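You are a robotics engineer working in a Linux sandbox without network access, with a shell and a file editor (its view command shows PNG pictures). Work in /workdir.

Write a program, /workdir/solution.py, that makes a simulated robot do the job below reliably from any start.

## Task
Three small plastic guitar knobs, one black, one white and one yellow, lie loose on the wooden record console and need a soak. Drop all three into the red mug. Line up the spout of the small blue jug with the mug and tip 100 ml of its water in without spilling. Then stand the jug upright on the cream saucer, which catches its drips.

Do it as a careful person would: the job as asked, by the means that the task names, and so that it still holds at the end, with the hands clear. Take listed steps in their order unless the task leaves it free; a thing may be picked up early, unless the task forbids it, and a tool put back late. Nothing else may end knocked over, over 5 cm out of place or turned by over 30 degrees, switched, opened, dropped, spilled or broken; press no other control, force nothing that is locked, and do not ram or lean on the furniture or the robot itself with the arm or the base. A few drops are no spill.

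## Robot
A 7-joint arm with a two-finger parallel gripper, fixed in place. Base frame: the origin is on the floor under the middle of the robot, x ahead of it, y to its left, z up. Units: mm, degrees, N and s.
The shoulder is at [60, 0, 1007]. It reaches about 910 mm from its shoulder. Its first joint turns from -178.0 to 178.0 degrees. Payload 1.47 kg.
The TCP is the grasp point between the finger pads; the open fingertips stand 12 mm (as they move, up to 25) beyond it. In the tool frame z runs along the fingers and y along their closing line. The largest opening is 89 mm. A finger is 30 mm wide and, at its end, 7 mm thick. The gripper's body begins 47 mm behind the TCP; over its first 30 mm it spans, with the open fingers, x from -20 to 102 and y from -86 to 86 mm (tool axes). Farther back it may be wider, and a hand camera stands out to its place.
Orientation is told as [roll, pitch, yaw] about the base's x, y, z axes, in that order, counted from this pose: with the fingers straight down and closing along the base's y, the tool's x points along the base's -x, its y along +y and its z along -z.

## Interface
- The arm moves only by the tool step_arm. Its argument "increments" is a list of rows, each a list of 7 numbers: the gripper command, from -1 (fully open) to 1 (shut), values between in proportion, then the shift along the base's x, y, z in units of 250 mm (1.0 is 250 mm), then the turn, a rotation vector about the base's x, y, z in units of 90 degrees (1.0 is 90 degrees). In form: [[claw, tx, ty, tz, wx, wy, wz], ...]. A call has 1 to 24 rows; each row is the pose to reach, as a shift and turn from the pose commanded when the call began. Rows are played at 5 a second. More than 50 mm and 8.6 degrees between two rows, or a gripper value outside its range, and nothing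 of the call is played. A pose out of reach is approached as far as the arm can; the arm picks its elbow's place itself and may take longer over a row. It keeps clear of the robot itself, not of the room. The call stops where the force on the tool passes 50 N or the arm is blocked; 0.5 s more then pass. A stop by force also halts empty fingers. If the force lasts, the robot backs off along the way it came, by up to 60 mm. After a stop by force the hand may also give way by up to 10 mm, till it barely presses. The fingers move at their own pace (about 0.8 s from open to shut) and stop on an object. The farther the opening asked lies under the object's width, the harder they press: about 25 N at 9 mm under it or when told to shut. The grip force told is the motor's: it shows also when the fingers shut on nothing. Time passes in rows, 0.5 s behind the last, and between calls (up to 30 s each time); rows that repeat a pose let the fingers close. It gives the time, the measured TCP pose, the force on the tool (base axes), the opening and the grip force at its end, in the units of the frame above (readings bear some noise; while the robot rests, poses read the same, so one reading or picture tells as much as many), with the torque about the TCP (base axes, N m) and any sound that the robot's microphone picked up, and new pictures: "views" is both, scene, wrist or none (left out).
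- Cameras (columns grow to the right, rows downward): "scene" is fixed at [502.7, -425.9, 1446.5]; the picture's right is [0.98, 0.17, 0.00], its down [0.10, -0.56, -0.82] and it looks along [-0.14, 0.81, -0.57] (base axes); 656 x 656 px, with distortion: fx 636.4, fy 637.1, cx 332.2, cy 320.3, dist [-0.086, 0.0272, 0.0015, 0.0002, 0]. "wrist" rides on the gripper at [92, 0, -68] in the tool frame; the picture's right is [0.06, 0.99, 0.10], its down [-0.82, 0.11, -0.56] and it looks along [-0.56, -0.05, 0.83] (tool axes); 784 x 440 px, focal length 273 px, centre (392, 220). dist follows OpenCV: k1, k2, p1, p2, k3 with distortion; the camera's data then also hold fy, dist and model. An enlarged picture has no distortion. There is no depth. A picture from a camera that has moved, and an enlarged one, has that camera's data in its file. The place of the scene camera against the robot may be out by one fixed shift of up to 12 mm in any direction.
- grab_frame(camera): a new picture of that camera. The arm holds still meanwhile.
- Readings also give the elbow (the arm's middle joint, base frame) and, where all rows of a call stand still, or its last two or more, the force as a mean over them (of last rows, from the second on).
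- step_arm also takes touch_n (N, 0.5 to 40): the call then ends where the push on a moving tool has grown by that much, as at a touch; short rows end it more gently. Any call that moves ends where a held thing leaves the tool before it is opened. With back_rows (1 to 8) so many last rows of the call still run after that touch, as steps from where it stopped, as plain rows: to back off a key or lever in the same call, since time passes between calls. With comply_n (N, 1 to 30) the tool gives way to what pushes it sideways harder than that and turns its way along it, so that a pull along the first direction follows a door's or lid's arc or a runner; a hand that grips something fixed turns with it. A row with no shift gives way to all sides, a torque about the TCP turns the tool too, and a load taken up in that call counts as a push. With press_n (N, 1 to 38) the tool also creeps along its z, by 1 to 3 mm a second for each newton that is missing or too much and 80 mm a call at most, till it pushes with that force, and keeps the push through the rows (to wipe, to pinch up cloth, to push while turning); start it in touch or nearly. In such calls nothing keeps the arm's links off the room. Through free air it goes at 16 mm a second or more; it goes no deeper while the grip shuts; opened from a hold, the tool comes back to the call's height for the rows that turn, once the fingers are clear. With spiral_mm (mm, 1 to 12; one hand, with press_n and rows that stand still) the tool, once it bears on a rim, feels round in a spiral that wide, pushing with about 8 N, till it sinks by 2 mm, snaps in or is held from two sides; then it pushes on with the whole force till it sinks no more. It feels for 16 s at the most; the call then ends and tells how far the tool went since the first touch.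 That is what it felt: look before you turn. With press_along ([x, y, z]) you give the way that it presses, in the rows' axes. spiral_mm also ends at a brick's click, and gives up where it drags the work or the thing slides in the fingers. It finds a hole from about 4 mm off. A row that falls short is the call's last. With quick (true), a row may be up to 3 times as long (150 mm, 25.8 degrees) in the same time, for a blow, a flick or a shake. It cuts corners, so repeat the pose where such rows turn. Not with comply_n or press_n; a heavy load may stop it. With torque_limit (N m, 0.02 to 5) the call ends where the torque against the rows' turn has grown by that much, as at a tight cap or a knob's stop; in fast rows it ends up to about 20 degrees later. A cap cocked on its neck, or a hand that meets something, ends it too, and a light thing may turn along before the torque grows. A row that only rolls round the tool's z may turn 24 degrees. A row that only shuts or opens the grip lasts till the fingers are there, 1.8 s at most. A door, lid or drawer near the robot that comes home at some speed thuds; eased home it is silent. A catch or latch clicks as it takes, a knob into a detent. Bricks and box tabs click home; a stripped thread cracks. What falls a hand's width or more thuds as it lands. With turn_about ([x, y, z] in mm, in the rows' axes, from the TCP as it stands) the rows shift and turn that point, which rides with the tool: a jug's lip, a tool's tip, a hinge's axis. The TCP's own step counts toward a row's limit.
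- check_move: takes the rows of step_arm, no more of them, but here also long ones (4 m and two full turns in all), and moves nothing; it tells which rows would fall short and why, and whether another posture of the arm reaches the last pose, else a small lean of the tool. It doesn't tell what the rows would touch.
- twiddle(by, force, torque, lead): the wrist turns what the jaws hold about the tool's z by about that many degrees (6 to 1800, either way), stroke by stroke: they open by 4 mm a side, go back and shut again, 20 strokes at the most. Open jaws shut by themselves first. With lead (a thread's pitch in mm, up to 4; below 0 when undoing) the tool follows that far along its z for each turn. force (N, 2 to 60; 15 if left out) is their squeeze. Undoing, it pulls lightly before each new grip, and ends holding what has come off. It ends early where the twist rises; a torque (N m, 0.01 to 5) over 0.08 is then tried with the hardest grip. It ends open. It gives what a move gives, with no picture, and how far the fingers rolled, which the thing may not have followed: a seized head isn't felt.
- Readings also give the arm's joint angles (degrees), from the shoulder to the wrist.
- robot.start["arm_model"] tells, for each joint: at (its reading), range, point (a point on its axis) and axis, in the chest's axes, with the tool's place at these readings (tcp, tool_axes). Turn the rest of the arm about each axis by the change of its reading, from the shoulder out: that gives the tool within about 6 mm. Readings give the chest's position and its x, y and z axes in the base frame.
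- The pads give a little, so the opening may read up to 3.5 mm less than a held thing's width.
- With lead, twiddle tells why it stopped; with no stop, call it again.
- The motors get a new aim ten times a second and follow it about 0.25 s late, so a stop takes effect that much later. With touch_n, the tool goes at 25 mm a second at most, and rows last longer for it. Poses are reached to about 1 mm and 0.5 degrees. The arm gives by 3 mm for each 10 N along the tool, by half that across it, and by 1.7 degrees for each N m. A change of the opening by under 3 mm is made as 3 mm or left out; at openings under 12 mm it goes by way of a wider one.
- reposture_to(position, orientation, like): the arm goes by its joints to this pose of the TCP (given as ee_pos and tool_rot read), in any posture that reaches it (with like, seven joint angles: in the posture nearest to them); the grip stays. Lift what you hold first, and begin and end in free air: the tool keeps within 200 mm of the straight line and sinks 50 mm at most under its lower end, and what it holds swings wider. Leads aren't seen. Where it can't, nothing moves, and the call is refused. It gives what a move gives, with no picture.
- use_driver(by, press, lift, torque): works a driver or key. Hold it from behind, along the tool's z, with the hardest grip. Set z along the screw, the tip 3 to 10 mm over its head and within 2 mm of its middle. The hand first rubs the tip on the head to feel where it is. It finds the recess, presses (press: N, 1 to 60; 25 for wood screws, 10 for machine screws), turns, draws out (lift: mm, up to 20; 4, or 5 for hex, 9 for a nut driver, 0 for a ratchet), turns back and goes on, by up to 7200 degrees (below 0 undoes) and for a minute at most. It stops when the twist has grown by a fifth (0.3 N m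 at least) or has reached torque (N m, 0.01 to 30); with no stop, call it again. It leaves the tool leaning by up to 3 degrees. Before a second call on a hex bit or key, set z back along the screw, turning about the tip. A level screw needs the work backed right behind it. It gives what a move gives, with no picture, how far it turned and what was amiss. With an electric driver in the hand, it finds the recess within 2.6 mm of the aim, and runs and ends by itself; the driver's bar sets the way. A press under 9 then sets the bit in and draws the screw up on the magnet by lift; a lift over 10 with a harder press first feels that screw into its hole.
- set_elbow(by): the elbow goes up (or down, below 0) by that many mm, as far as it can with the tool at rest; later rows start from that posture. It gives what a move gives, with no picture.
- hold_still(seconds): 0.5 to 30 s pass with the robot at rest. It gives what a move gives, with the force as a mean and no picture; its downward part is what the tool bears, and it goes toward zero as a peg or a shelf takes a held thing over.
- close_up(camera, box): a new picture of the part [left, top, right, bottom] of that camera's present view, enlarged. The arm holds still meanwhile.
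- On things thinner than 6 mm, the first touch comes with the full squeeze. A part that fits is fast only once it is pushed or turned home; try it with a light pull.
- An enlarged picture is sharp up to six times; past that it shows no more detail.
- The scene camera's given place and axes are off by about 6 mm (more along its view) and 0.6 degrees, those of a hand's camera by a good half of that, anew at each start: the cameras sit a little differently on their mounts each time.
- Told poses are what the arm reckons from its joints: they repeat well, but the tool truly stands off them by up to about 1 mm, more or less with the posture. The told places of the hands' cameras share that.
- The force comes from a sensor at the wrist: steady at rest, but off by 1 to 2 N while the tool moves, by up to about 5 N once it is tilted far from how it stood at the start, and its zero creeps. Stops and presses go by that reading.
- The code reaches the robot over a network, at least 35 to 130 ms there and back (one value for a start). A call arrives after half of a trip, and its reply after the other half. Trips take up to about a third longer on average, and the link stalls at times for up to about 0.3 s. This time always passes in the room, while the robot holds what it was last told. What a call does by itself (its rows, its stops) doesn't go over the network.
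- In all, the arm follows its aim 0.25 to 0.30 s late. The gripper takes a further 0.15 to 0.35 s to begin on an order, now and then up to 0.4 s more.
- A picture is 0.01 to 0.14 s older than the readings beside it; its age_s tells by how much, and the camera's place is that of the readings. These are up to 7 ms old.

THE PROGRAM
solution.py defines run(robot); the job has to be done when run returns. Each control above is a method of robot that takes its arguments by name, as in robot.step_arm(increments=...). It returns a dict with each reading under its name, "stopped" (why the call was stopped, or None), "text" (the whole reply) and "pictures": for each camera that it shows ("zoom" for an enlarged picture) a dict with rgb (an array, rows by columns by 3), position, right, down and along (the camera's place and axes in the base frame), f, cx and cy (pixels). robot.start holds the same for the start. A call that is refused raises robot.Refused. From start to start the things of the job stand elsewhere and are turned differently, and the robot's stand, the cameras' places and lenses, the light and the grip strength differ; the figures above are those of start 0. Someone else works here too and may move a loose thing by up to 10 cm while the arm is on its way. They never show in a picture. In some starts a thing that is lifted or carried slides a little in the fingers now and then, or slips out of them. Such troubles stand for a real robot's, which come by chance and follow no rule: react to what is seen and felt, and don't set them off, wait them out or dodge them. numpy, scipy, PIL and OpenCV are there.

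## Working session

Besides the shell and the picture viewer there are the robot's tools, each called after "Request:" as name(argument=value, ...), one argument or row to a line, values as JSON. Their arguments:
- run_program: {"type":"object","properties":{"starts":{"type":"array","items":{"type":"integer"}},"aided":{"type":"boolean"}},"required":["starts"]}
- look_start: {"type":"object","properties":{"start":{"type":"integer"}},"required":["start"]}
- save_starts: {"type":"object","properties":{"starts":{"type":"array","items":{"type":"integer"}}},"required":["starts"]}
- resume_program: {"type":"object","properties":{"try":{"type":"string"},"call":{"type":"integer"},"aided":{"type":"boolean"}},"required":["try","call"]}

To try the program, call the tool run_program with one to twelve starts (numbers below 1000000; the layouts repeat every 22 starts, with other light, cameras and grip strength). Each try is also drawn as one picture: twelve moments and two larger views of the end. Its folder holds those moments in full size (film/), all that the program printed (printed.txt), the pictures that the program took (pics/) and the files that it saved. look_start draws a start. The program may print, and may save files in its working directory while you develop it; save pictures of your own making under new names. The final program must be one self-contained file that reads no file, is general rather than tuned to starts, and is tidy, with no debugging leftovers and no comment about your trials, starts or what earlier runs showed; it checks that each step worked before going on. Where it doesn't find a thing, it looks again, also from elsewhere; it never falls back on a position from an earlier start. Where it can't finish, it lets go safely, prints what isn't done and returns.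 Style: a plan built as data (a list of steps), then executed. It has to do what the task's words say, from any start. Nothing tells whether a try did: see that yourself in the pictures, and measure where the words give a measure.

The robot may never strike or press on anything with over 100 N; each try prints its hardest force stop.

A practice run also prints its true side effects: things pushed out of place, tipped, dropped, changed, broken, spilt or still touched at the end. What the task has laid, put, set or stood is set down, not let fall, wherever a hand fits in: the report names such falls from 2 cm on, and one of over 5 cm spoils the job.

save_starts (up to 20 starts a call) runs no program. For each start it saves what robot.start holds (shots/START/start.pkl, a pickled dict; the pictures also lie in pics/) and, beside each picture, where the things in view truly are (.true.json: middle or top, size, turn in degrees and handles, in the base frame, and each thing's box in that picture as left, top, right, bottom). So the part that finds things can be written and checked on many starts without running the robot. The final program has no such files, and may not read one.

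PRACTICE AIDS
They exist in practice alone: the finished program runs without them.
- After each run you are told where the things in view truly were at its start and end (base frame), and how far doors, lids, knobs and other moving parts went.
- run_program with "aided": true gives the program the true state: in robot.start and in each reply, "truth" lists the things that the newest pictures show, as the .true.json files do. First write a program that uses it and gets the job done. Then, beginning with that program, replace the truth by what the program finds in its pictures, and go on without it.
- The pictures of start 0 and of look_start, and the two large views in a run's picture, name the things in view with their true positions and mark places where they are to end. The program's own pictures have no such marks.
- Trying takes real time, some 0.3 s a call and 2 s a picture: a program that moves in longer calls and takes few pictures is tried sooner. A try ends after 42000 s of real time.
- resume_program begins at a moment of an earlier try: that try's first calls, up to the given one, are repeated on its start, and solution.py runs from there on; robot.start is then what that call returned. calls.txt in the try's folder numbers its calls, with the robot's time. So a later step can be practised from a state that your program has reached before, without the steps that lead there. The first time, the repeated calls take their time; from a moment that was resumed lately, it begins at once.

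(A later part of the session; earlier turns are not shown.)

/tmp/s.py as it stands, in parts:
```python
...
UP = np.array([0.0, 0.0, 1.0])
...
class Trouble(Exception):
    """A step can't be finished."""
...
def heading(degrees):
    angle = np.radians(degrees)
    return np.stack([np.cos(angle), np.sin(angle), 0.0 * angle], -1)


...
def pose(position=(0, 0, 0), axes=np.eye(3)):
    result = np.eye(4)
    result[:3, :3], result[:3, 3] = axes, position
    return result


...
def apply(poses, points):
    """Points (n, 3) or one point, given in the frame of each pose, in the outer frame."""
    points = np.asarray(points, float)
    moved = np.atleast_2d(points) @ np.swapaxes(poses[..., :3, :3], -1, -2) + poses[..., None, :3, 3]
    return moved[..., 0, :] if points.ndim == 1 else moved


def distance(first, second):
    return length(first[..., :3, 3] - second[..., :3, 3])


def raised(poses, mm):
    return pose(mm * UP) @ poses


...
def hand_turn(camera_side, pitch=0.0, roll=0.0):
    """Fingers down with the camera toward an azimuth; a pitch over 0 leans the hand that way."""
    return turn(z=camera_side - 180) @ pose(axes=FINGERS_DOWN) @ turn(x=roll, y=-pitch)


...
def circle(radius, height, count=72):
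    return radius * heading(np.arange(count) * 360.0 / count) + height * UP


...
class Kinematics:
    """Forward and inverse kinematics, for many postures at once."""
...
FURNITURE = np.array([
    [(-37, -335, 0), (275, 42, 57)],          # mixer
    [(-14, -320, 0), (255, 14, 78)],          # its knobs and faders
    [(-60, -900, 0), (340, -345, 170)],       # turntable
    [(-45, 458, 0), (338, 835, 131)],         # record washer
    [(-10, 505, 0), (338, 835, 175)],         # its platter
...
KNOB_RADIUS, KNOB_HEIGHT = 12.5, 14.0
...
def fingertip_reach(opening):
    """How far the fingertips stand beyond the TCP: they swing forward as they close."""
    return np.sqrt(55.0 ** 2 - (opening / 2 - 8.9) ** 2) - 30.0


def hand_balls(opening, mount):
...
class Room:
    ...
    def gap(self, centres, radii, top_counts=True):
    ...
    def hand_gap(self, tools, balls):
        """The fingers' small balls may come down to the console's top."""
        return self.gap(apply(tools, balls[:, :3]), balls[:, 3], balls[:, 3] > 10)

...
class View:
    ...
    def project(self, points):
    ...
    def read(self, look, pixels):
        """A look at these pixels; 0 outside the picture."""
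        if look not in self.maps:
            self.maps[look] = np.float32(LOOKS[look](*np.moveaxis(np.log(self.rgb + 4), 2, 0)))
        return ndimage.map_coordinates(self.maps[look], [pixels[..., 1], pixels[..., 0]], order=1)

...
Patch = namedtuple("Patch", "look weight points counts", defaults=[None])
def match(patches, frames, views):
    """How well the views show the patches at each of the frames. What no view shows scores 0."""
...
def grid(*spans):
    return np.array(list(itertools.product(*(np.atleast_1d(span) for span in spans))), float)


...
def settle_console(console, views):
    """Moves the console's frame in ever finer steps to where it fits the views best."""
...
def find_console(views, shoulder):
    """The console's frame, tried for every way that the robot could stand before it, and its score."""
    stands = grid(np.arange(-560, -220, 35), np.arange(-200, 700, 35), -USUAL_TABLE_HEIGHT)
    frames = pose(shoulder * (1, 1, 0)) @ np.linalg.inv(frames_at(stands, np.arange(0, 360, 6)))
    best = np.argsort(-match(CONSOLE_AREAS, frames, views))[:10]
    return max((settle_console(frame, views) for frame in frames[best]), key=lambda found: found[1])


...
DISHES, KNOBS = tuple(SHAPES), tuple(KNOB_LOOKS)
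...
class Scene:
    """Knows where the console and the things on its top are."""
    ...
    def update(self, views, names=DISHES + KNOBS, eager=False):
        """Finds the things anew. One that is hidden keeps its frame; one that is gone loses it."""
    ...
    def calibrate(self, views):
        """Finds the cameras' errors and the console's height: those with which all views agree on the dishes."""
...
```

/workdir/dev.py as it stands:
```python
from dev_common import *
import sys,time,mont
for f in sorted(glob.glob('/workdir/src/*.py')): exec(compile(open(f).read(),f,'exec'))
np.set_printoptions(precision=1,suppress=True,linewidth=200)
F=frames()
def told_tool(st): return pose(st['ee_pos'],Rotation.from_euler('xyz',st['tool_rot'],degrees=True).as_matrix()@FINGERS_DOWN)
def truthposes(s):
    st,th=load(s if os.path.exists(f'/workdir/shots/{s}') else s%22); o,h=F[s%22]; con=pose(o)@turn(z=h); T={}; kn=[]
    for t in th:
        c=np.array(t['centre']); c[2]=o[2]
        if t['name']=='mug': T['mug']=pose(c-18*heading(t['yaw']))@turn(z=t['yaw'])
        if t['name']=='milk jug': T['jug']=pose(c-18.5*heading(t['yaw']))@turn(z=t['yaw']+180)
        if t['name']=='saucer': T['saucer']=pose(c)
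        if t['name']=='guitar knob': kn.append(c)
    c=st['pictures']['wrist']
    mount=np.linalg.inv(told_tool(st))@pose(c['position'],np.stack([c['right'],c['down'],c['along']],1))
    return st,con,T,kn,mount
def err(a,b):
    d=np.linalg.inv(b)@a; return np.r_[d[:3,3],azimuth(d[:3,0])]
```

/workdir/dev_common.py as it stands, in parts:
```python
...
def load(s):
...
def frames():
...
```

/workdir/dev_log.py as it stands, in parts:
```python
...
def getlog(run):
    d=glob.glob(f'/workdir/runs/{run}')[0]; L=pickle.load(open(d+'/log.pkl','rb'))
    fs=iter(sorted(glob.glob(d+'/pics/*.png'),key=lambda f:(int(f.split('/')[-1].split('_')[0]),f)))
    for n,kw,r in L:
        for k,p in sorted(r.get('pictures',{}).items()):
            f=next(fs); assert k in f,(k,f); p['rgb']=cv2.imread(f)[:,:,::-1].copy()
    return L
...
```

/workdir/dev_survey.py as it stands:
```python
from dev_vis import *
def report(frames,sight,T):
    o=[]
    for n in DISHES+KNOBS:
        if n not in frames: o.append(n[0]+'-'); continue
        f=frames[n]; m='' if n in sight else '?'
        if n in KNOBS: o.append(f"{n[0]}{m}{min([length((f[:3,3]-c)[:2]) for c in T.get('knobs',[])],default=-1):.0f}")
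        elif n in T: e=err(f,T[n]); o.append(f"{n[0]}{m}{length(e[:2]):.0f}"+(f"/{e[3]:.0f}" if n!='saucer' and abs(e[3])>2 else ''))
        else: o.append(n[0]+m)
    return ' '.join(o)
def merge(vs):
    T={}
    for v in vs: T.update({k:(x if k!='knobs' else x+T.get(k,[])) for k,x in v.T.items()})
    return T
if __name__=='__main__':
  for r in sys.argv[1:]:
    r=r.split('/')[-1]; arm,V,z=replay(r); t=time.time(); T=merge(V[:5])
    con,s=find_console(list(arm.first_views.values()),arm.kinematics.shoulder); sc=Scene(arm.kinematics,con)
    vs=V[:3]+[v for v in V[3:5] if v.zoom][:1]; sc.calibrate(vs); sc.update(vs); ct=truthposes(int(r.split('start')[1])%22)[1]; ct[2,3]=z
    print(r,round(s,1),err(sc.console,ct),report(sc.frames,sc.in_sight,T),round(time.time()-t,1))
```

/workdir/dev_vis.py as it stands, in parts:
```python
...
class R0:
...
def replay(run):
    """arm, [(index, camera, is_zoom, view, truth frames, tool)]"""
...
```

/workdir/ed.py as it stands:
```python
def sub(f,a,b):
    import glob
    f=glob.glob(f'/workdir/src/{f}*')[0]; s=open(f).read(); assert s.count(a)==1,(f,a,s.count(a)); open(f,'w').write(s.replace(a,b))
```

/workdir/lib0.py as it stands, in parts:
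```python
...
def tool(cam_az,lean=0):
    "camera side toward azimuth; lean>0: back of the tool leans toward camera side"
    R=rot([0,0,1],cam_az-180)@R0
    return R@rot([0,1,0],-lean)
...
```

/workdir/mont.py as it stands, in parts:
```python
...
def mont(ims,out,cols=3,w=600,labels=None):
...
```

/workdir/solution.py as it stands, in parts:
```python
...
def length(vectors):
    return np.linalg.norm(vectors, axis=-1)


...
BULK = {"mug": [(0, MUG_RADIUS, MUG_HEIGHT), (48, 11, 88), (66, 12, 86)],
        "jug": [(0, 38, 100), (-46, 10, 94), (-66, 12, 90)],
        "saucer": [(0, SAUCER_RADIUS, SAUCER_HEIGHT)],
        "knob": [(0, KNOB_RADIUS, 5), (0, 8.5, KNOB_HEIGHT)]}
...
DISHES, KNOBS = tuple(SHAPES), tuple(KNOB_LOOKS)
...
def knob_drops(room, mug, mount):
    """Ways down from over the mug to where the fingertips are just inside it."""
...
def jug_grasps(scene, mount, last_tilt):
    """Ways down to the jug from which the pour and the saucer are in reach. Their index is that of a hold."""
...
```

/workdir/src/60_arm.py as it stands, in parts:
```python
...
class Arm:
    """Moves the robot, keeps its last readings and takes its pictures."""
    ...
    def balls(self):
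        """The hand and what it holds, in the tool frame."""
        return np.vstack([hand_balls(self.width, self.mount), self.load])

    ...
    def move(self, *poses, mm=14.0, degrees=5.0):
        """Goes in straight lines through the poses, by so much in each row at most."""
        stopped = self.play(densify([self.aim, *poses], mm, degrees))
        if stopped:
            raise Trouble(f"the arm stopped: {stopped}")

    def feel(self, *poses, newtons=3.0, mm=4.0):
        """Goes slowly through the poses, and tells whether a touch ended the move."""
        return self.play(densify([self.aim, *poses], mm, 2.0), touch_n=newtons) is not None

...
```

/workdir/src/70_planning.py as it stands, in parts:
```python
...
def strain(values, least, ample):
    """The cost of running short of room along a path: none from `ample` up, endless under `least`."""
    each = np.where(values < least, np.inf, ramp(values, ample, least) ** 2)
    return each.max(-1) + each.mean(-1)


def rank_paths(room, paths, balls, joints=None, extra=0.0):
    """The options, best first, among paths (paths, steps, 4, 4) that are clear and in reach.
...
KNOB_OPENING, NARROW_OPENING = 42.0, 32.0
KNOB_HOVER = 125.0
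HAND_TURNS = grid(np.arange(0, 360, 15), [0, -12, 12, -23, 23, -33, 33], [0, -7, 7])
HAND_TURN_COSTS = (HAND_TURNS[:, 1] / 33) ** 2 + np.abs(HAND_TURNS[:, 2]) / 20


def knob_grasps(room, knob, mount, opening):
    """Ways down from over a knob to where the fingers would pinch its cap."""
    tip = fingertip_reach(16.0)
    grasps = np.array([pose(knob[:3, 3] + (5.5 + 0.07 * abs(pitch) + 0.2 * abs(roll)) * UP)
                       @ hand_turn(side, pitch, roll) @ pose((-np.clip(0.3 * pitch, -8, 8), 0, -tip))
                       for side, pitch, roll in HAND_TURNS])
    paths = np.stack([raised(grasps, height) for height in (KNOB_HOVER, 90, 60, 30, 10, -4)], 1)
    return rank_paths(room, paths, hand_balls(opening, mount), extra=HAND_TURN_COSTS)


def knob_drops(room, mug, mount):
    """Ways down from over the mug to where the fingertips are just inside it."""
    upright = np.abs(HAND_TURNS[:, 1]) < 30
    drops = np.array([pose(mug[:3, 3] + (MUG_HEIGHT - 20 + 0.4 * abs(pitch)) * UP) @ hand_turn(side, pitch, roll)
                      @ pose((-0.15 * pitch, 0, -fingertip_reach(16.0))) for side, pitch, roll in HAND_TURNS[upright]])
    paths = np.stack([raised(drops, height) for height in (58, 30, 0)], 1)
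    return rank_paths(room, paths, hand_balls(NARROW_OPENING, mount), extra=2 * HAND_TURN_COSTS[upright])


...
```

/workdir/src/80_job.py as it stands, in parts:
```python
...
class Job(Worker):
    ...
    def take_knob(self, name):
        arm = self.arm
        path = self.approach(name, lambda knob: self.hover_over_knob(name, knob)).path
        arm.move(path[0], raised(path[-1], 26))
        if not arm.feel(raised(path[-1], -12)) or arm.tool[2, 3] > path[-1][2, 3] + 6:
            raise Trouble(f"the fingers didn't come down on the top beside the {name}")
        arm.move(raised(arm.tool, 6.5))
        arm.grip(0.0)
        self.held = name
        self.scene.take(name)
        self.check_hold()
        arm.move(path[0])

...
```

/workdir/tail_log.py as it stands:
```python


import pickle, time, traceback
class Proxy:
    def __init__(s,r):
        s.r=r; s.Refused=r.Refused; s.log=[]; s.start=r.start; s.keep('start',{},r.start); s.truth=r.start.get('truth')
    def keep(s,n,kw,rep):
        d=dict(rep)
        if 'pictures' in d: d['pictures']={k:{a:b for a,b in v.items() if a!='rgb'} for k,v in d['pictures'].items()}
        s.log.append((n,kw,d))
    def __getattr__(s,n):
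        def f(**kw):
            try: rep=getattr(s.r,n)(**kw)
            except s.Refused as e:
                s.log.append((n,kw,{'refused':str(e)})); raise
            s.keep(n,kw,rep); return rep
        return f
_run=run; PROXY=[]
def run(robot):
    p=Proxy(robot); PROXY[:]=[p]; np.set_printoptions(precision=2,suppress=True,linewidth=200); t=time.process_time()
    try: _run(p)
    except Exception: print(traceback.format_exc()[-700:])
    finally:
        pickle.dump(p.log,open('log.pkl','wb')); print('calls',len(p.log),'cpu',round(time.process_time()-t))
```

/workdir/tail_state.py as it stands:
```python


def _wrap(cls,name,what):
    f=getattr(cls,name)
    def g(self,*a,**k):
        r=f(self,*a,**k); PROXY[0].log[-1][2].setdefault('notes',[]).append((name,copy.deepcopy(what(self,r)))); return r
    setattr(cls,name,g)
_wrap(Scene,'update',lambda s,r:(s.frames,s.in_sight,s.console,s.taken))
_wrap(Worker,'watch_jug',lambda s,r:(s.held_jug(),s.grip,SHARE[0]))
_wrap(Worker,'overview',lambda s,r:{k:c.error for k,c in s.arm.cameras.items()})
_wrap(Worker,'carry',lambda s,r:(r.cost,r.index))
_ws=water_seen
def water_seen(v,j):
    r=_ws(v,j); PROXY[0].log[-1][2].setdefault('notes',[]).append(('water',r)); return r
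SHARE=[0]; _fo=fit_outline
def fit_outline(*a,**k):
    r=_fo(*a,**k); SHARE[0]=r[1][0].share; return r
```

```bash
cd /workdir && cat > dev_tight.py <<'EOF'
from dev import *
rng=np.random.default_rng(1); bad=[]; N=0; C=[]; t=time.time()
for s in range(22):
    st,con,T,kn,mount=truthposes(s); K=Kinematics(st); sc=Scene(K,con); sc.frames=dict(T); sc.frames.update({n:pose(k) for n,k in zip(KNOBS,kn)})
    for n,k in zip(KNOBS,kn):
        room=sc.room(n); P=k+rng.uniform(40,100,(40,1))*heading(rng.uniform(0,360,40)); g=room.gap(P[:,None]+3*UP,12.5,top_counts=False); ok=(g>2)&(apply(np.linalg.inv(con),P)[:,0]>-62); N+=ok.sum()
        for p,gg in zip(P[ok&(g<14)],g[ok&(g<14)]):
            o=knob_grasps(room,pose(p),mount,42.) or knob_grasps(room,pose(p),mount,32.); C.append(o[0].cost if o else 99)
            if not o: bad.append((s,apply(np.linalg.inv(con),p)[:2].round().tolist(),round(float(gg)),{m:round(float(distance(f,pose(p)))) for m,f in sc.frames.items() if m!=n and distance(f,pose(p))<110}))
print(N,len(C),len(bad),np.percentile(C,[25,50,75]),time.time()-t); print(*bad[:int(sys.argv[1])],sep='\n')
EOF
python dev_tight.py 0
python - <<'EOF'
from ed import sub
s=open('/workdir/src/70_planning.py').read()
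a=s.index('def knob_grasps'); b=s.index('def knob_drops')
s=s[:a]+'''def lowest_fingertip(tools, opening):
    corners = grid([-15, 15], [-opening / 2 - 7, opening / 2 + 7], fingertip_reach(opening))
    return apply(tools, corners)[..., 2].min(-1)


def knob_grasps(room, knob, mount, opening):
    """Ways down from over a knob to where the fingers would pinch its cap, and on till they touch the top.

    In a tight place the cap is pinched off the middle of the fingers' width.
    """
    asides = np.array([0, -4, 4, -8, 8])
    pinches = np.array([pose((-aside, 0, -fingertip_reach(CAP_WIDTH))) for aside in asides])
    tools = np.concatenate([hand_turn(*angles) @ pinches for angles in HAND_TURNS])
    pinch = np.maximum(2.0 - lowest_fingertip(tools, CAP_WIDTH), SKIRT_HEIGHT)
    heights = np.column_stack([pinch[:, None] + (KNOB_HOVER, 90, 60, 30, 0), -lowest_fingertip(tools, opening)])
    paths = np.repeat(tools[:, None], heights.shape[1], axis=1)
    paths[..., :3, 3] += knob[:3, 3] + heights[..., None] * UP
    costs = (HAND_TURN_COSTS[:, None] + (asides / 13) ** 2).ravel() + strain(KNOB_HEIGHT - pinch[:, None], 3.5, 8) / 2
    return rank_paths(room, paths, hand_balls(opening, mount), extra=costs)


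'''+s[b:]
s=s.replace('KNOB_HOVER = 125.0\n','KNOB_HOVER = 125.0\nCAP_WIDTH, SKIRT_HEIGHT = 16.0, 5.2\n')
s=s.replace('''                      @ pose((-0.15 * pitch, 0, -fingertip_reach(16.0))) for side, pitch, roll in HAND_TURNS[upright]])''','''                      @ pose((-0.15 * pitch, 0, -fingertip_reach(CAP_WIDTH)))
                      for side, pitch, roll in HAND_TURNS[upright]])''')
open('/workdir/src/70_planning.py','w').write(s)
sub('80','''        arm.move(path[0], raised(path[-1], 26))
        if not arm.feel(raised(path[-1], -12)) or arm.tool[2, 3] > path[-1][2, 3] + 6:
            raise Trouble(f"the fingers didn't come down on the top beside the {name}")
        arm.move(raised(arm.tool, 6.5))
''','''        roomy = self.scene.room(name).hand_gap(path, arm.balls()).min() > 20
        arm.move(*path[:4 if roomy else 1])
        if not arm.feel(raised(path[-1], -10)) or arm.tool[2, 3] > path[-1][2, 3] + 8:
            raise Trouble(f"the fingers didn't come down on the top beside the {name}")
        arm.move(raised(arm.tool, distance(path[-2], path[-1])))
''')
EOF
python dev_tight.py 30
```

```text
1771 225 60 [ 0.8  1.7 99. ] 12.530225992202759

1771 225 11 [0.5 1.2 1.9] 23.582419872283936
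(5, [-20.0, 442.0], 3, {'white knob': 93})
(8, [135.0, 59.0], 4, {'jug': 70})
(9, [81.0, 435.0], 10, {'mug': 70})
(9, [15.0, 443.0], 2, {})
(9, [47.0, 440.0], 6, {'mug': 97})
(9, [39.0, 436.0], 9, {'mug': 101})
(13, [90.0, 443.0], 3, {'white knob': 105})
(13, [12.0, 443.0], 3, {'black knob': 69})
(17, [104.0, 186.0], 2, {'jug': 55})
(20, [48.0, 443.0], 2, {})
(21, [-54.0, 186.0], 6, {'jug': 63})
```

```bash
cd /workdir && cat > t9.py <<'EOF'
from dev_survey import *
D={}
for r in sys.argv[1:]:
    r=r.split('/')[-1]; arm,V,z=replay(r); T=merge(V[:5])
    con,s=find_console(list(arm.first_views.values()),arm.kinematics.shoulder); sc=Scene(arm.kinematics,con)
    vs=V[:3]+[v for v in V[3:5] if v.zoom][:1]; sc.calibrate(vs); sc.update(vs); ct=truthposes(int(r.split('start')[1])%22)[1]; ct[2,3]=sc.console[2,3]
    for v in vs: v.maps={}
    D[r]=(sc,vs,ct,con)
pickle.dump(D,open('cons.pkl','wb'))
EOF
python t9.py runs/016* runs/021* runs/023* runs/030* && cat > t10.py <<'EOF'
from dev_survey import *
D=pickle.load(open('cons.pkl','rb')); np.set_printoptions(precision=2)
for nm,xs,ys,z in (('mixtop',np.linspace(-20,260,16),np.arange(28,58,2),55),('mixfoot',np.linspace(-20,260,16),np.arange(28,58,2),0),('washfoot',np.linspace(-25,300,16),np.arange(444,474,2),0)):
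  print(nm,ys)
  for look in ('casing','wood'):
    M=np.array([[match([Patch(look,1,grid(xs,y,z))],ct[None],vs)[0] for y in ys] for r,(sc,vs,ct,con) in D.items()])
    print(look,M.mean(0))
EOF
python t10.py
```

```text
mixtop [28 30 32 34 36 38 40 42 44 46 48 50 52 54 56]
casing [ 0.8   0.81  0.75  0.58  0.54  0.5   0.44  0.4   0.37  0.31  0.17  0.04  0.   -0.01 -0.01]
wood [-0.9  -0.9  -0.83 -0.64 -0.59 -0.57 -0.54 -0.51 -0.49 -0.44 -0.29 -0.16 -0.12 -0.1  -0.11]
mixfoot [28 30 32 34 36 38 40 42 44 46 48 50 52 54 56]
casing [ 0.26  0.04 -0.23 -0.53 -0.62 -0.62 -0.63 -0.63 -0.63 -0.65 -0.65 -0.65 -0.64 -0.65 -0.67]
wood [-0.53 -0.3  -0.02  0.34  0.46  0.48  0.48  0.48  0.47  0.47  0.46  0.45  0.44  0.45  0.47]
washfoot [444 446 448 450 452 454 456 458 460 462 464 466 468 470 472]
casing [-0.61 -0.6  -0.58 -0.53 -0.45 -0.29 -0.16 -0.05  0.01  0.08  0.16  0.22  0.26  0.29  0.3 ]
wood [ 0.46  0.46  0.43  0.38  0.28  0.08 -0.06 -0.18 -0.24 -0.31 -0.38 -0.44 -0.48 -0.51 -0.52]
```

```bash
cd /workdir && cat > t11.py <<'EOF'
from dev_survey import *
D=pickle.load(open('cons.pkl','rb')); ims=[]; lab=[]
for r in ('030_start226','023_start108'):
  sc,vs,ct,con=D[r]
  for v in (vs[1],vs[2]):
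    im=(255*(np.clip(v.rgb,0,255)/255)**.55).astype(np.uint8)[:,:,::-1].copy()
    for lo,hi in FURNITURE[[0,3,5]]:
        c=grid(*zip(lo,hi))
        for i,j in itertools.combinations(range(8),2):
            if (c[i]!=c[j]).sum()==1:
                for p in v.project(apply(ct,np.linspace(c[i],c[j],30))): cv2.circle(im,tuple(np.clip(np.rint(p),-9,2000).astype(int).tolist()),1,(0,255,0),-1)
    ims.append(im); lab.append(r)
mont.mont(ims,'v/m.jpg',2,784,lab)
EOF
python t11.py
```

```text
(no output)
```

View /workdir/v/m.jpg

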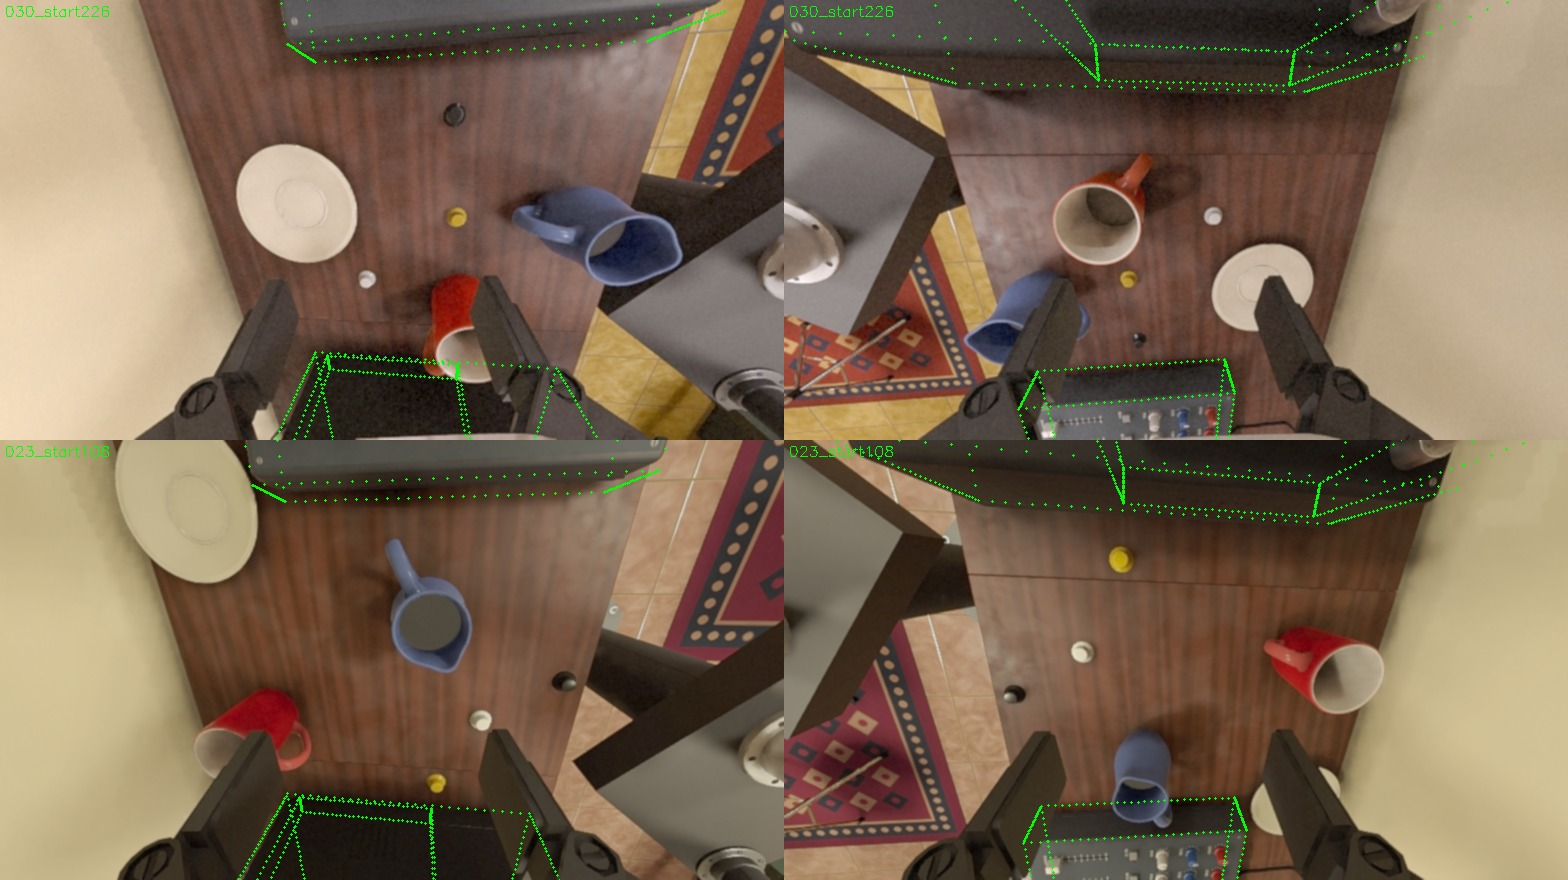

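```bash
cd /workdir && cat > t10.py <<'EOF'
from dev_survey import *
D=pickle.load(open('cons.pkl','rb')); E=[]
for r,(sc,vs,ct,con) in D.items():
    c,s=settle_console(raised(con,ct[2,3]-con[2,3]),vs); P=np.array([(0,34,0),(270,34,0),(0,458,0)]); d=apply(np.linalg.inv(ct)@c,P)-P; E.append([d[0,1],d[1,1],d[0,0],d[2,0],s])
E=np.array(E); print(E.mean(0),E.std(0),E.min(0),E.max(0))
EOF
python t10.py; python - <<'EOF'
from ed import sub
sub('30','[(-37, -335, 0), (275, 42, 57)],','[(-37, -335, 0), (275, 35, 57)],')
sub('30','[(-72.0, 42.0), (472.0, 458.0)]','[(-72.0, 35.0), (472.0, 458.0)]')
sub('40','''    Patch("casing", 0.5, grid(np.linspace(-20, 260, 8), [30, 36], 55)),
    Patch("casing", 0.5, grid(np.linspace(-25, 90, 6), [465, 471], 130)),
''','''    Patch("casing", 0.7, grid(np.linspace(-20, 260, 8), 28, [3, 55])),
    Patch("casing", 0.5, grid(np.linspace(-25, 300, 8), 463, [10, 130])),
    Patch("wood", 1.2, grid(np.linspace(-20, 260, 8), [36, 450], 0)),
''')
EOF
python t10.py; cat dev_con.py
```

```text
[ 1.3  3.3 -2.  -5.2  3.6] [4.5 4.3 2.8 6.3 0.3] [ -8.8  -6.7  -9.7 -27.3   2.7] [9.1 9.3 2.  3.6 4.1]
[-0.7  2.4 -1.9 -6.8  4. ] [2.2 2.1 3.  5.9 0.4] [ -4.6  -2.8  -9.8 -17.3   2.9] [4.  6.  2.4 5.3 4.7]
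from dev import *
for s,px in ((7,(90,385)),(4,(105,312)),(1,(28,420)),(13,(640,400))):
    c=load(s)[0]['pictures']['scene']; r=least_squares(lambda p:proj(c,np.r_[p,740.])-px,[-50.,0]); print(r.x)
print(set(t.get('tilt') for s in range(40) for t in load(s)[1] if t['name']=='guitar knob'),set(tuple(t['size']) for s in range(40) for t in load(s)[1] if t['name'] in('mug','milk jug','saucer')))
for s in range(40):
    st,con,T,kn,mount=truthposes(s); k=Kinematics(st); q=np.array(st['joint angles'])
    balls=np.vstack([moved_balls(told_tool(st),hand_balls(88,mount)),np.column_stack([k.arm_balls(q),ARM_RADII])])
    V=[View(st['pictures'][c],Camera(c,1,1),balls) for c in ('scene','wrist')]
    t=time.time(); C,sc=find_console(V,k.shoulder); print(s,err(C@pose((150,250,0)),con@pose((150,250,0))),round(sc,1),round(time.time()-t,1),end=' | ' if s%3<2 else '\n')
```

```bash
cd /workdir && cat > dev_con.py <<'EOF'
from dev_vis import *
S=[(s,load(s)[0]) for s in range(40)]+[(int(d.split('start')[1]),getlog(d[5:])[0][2]) for g in ('016','021','023','030') for d in sorted(glob.glob(f'runs/{g}*'))]; E=[]
for s,st in S:
    con=truthposes(s%22)[1]; arm=Arm(R0(st)); C,sc=find_console(list(arm.first_views.values()),arm.kinematics.shoulder); E.append([*err(C@pose((150,250,0)),con@pose((150,250,0))),sc])
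E=np.array(E); print(E.std(0),E.min(0),E.max(0),np.sort(E[:,-1])[:8])
EOF
python dev_con.py; python dev_tight.py 30
```

```text
[9.4 7.3 5.5 1.  0.6] [-17.1 -22.8 -10.   -2.5   2. ] [20.9 17.1 10.   3.8  4.5] [2.  2.3 2.4 2.4 2.4 2.5 2.5 2.5]
1785 223 13 [0.6 1.3 1.9] 20.58465886116028
(5, [-20.0, 442.0], 3, {'white knob': 93})
(8, [135.0, 59.0], 11, {'jug': 70})
(8, [133.0, 50.0], 2, {'jug': 76})
(9, [81.0, 435.0], 10, {'mug': 70})
(9, [15.0, 443.0], 2, {})
(9, [47.0, 440.0], 6, {'mug': 97})
(9, [39.0, 436.0], 9, {'mug': 101})
(11, [77.0, 50.0], 2, {'jug': 83})
(13, [90.0, 443.0], 3, {'white knob': 105})
(13, [12.0, 443.0], 3, {'black knob': 69})
(17, [104.0, 186.0], 2, {'jug': 55})
(20, [48.0, 443.0], 2, {})
(21, [-54.0, 186.0], 6, {'jug': 63})
```

```bash
cd /workdir && cat > dev_moved.py <<'EOF'
from dev import *
rng=np.random.default_rng(2)
for s in range(22):
    st,con,T,kn,mount=truthposes(s); K=Kinematics(st); sc=Scene(K,con); o=[]
    for n in DISHES:
        sc.frames=dict(T); room=sc.room(n); k=T[n][:3,3]; P=k+rng.uniform(40,100,(60,1))*heading(rng.uniform(0,360,60))
        g=np.min([room.gap((P+x*T[n][:3,0])[:,None]+3*UP,r,top_counts=False) for x,r,h in BULK[n]],0); P=P[(g>12)&(apply(np.linalg.inv(con),P)[:,0]>-72+BULK[n][0][1])][:3]
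        for p in P:
            sc.frames[n]=pose(p,T[n][:3,:3]); j=jug_grasps(sc,mount,77); c=min([x.cost for x in j],default=99)
            d=knob_drops(sc.room('mug'),sc.frames['mug'],mount)
            o.append(f"{n[0]}{c:.0f}"+('' if d else 'D')+(f"{apply(np.linalg.inv(con),p)[:2].round()}r{length((p-K.shoulder)[:2]):.0f}" if c==99 else ''))
    print(s,*o,flush=True)
EOF
(python dev_moved.py > v/moved.txt 2>&1 &) ; cat src/*.py tail_state.py tail_log.py > solution.py
```

```text
(no output)
```

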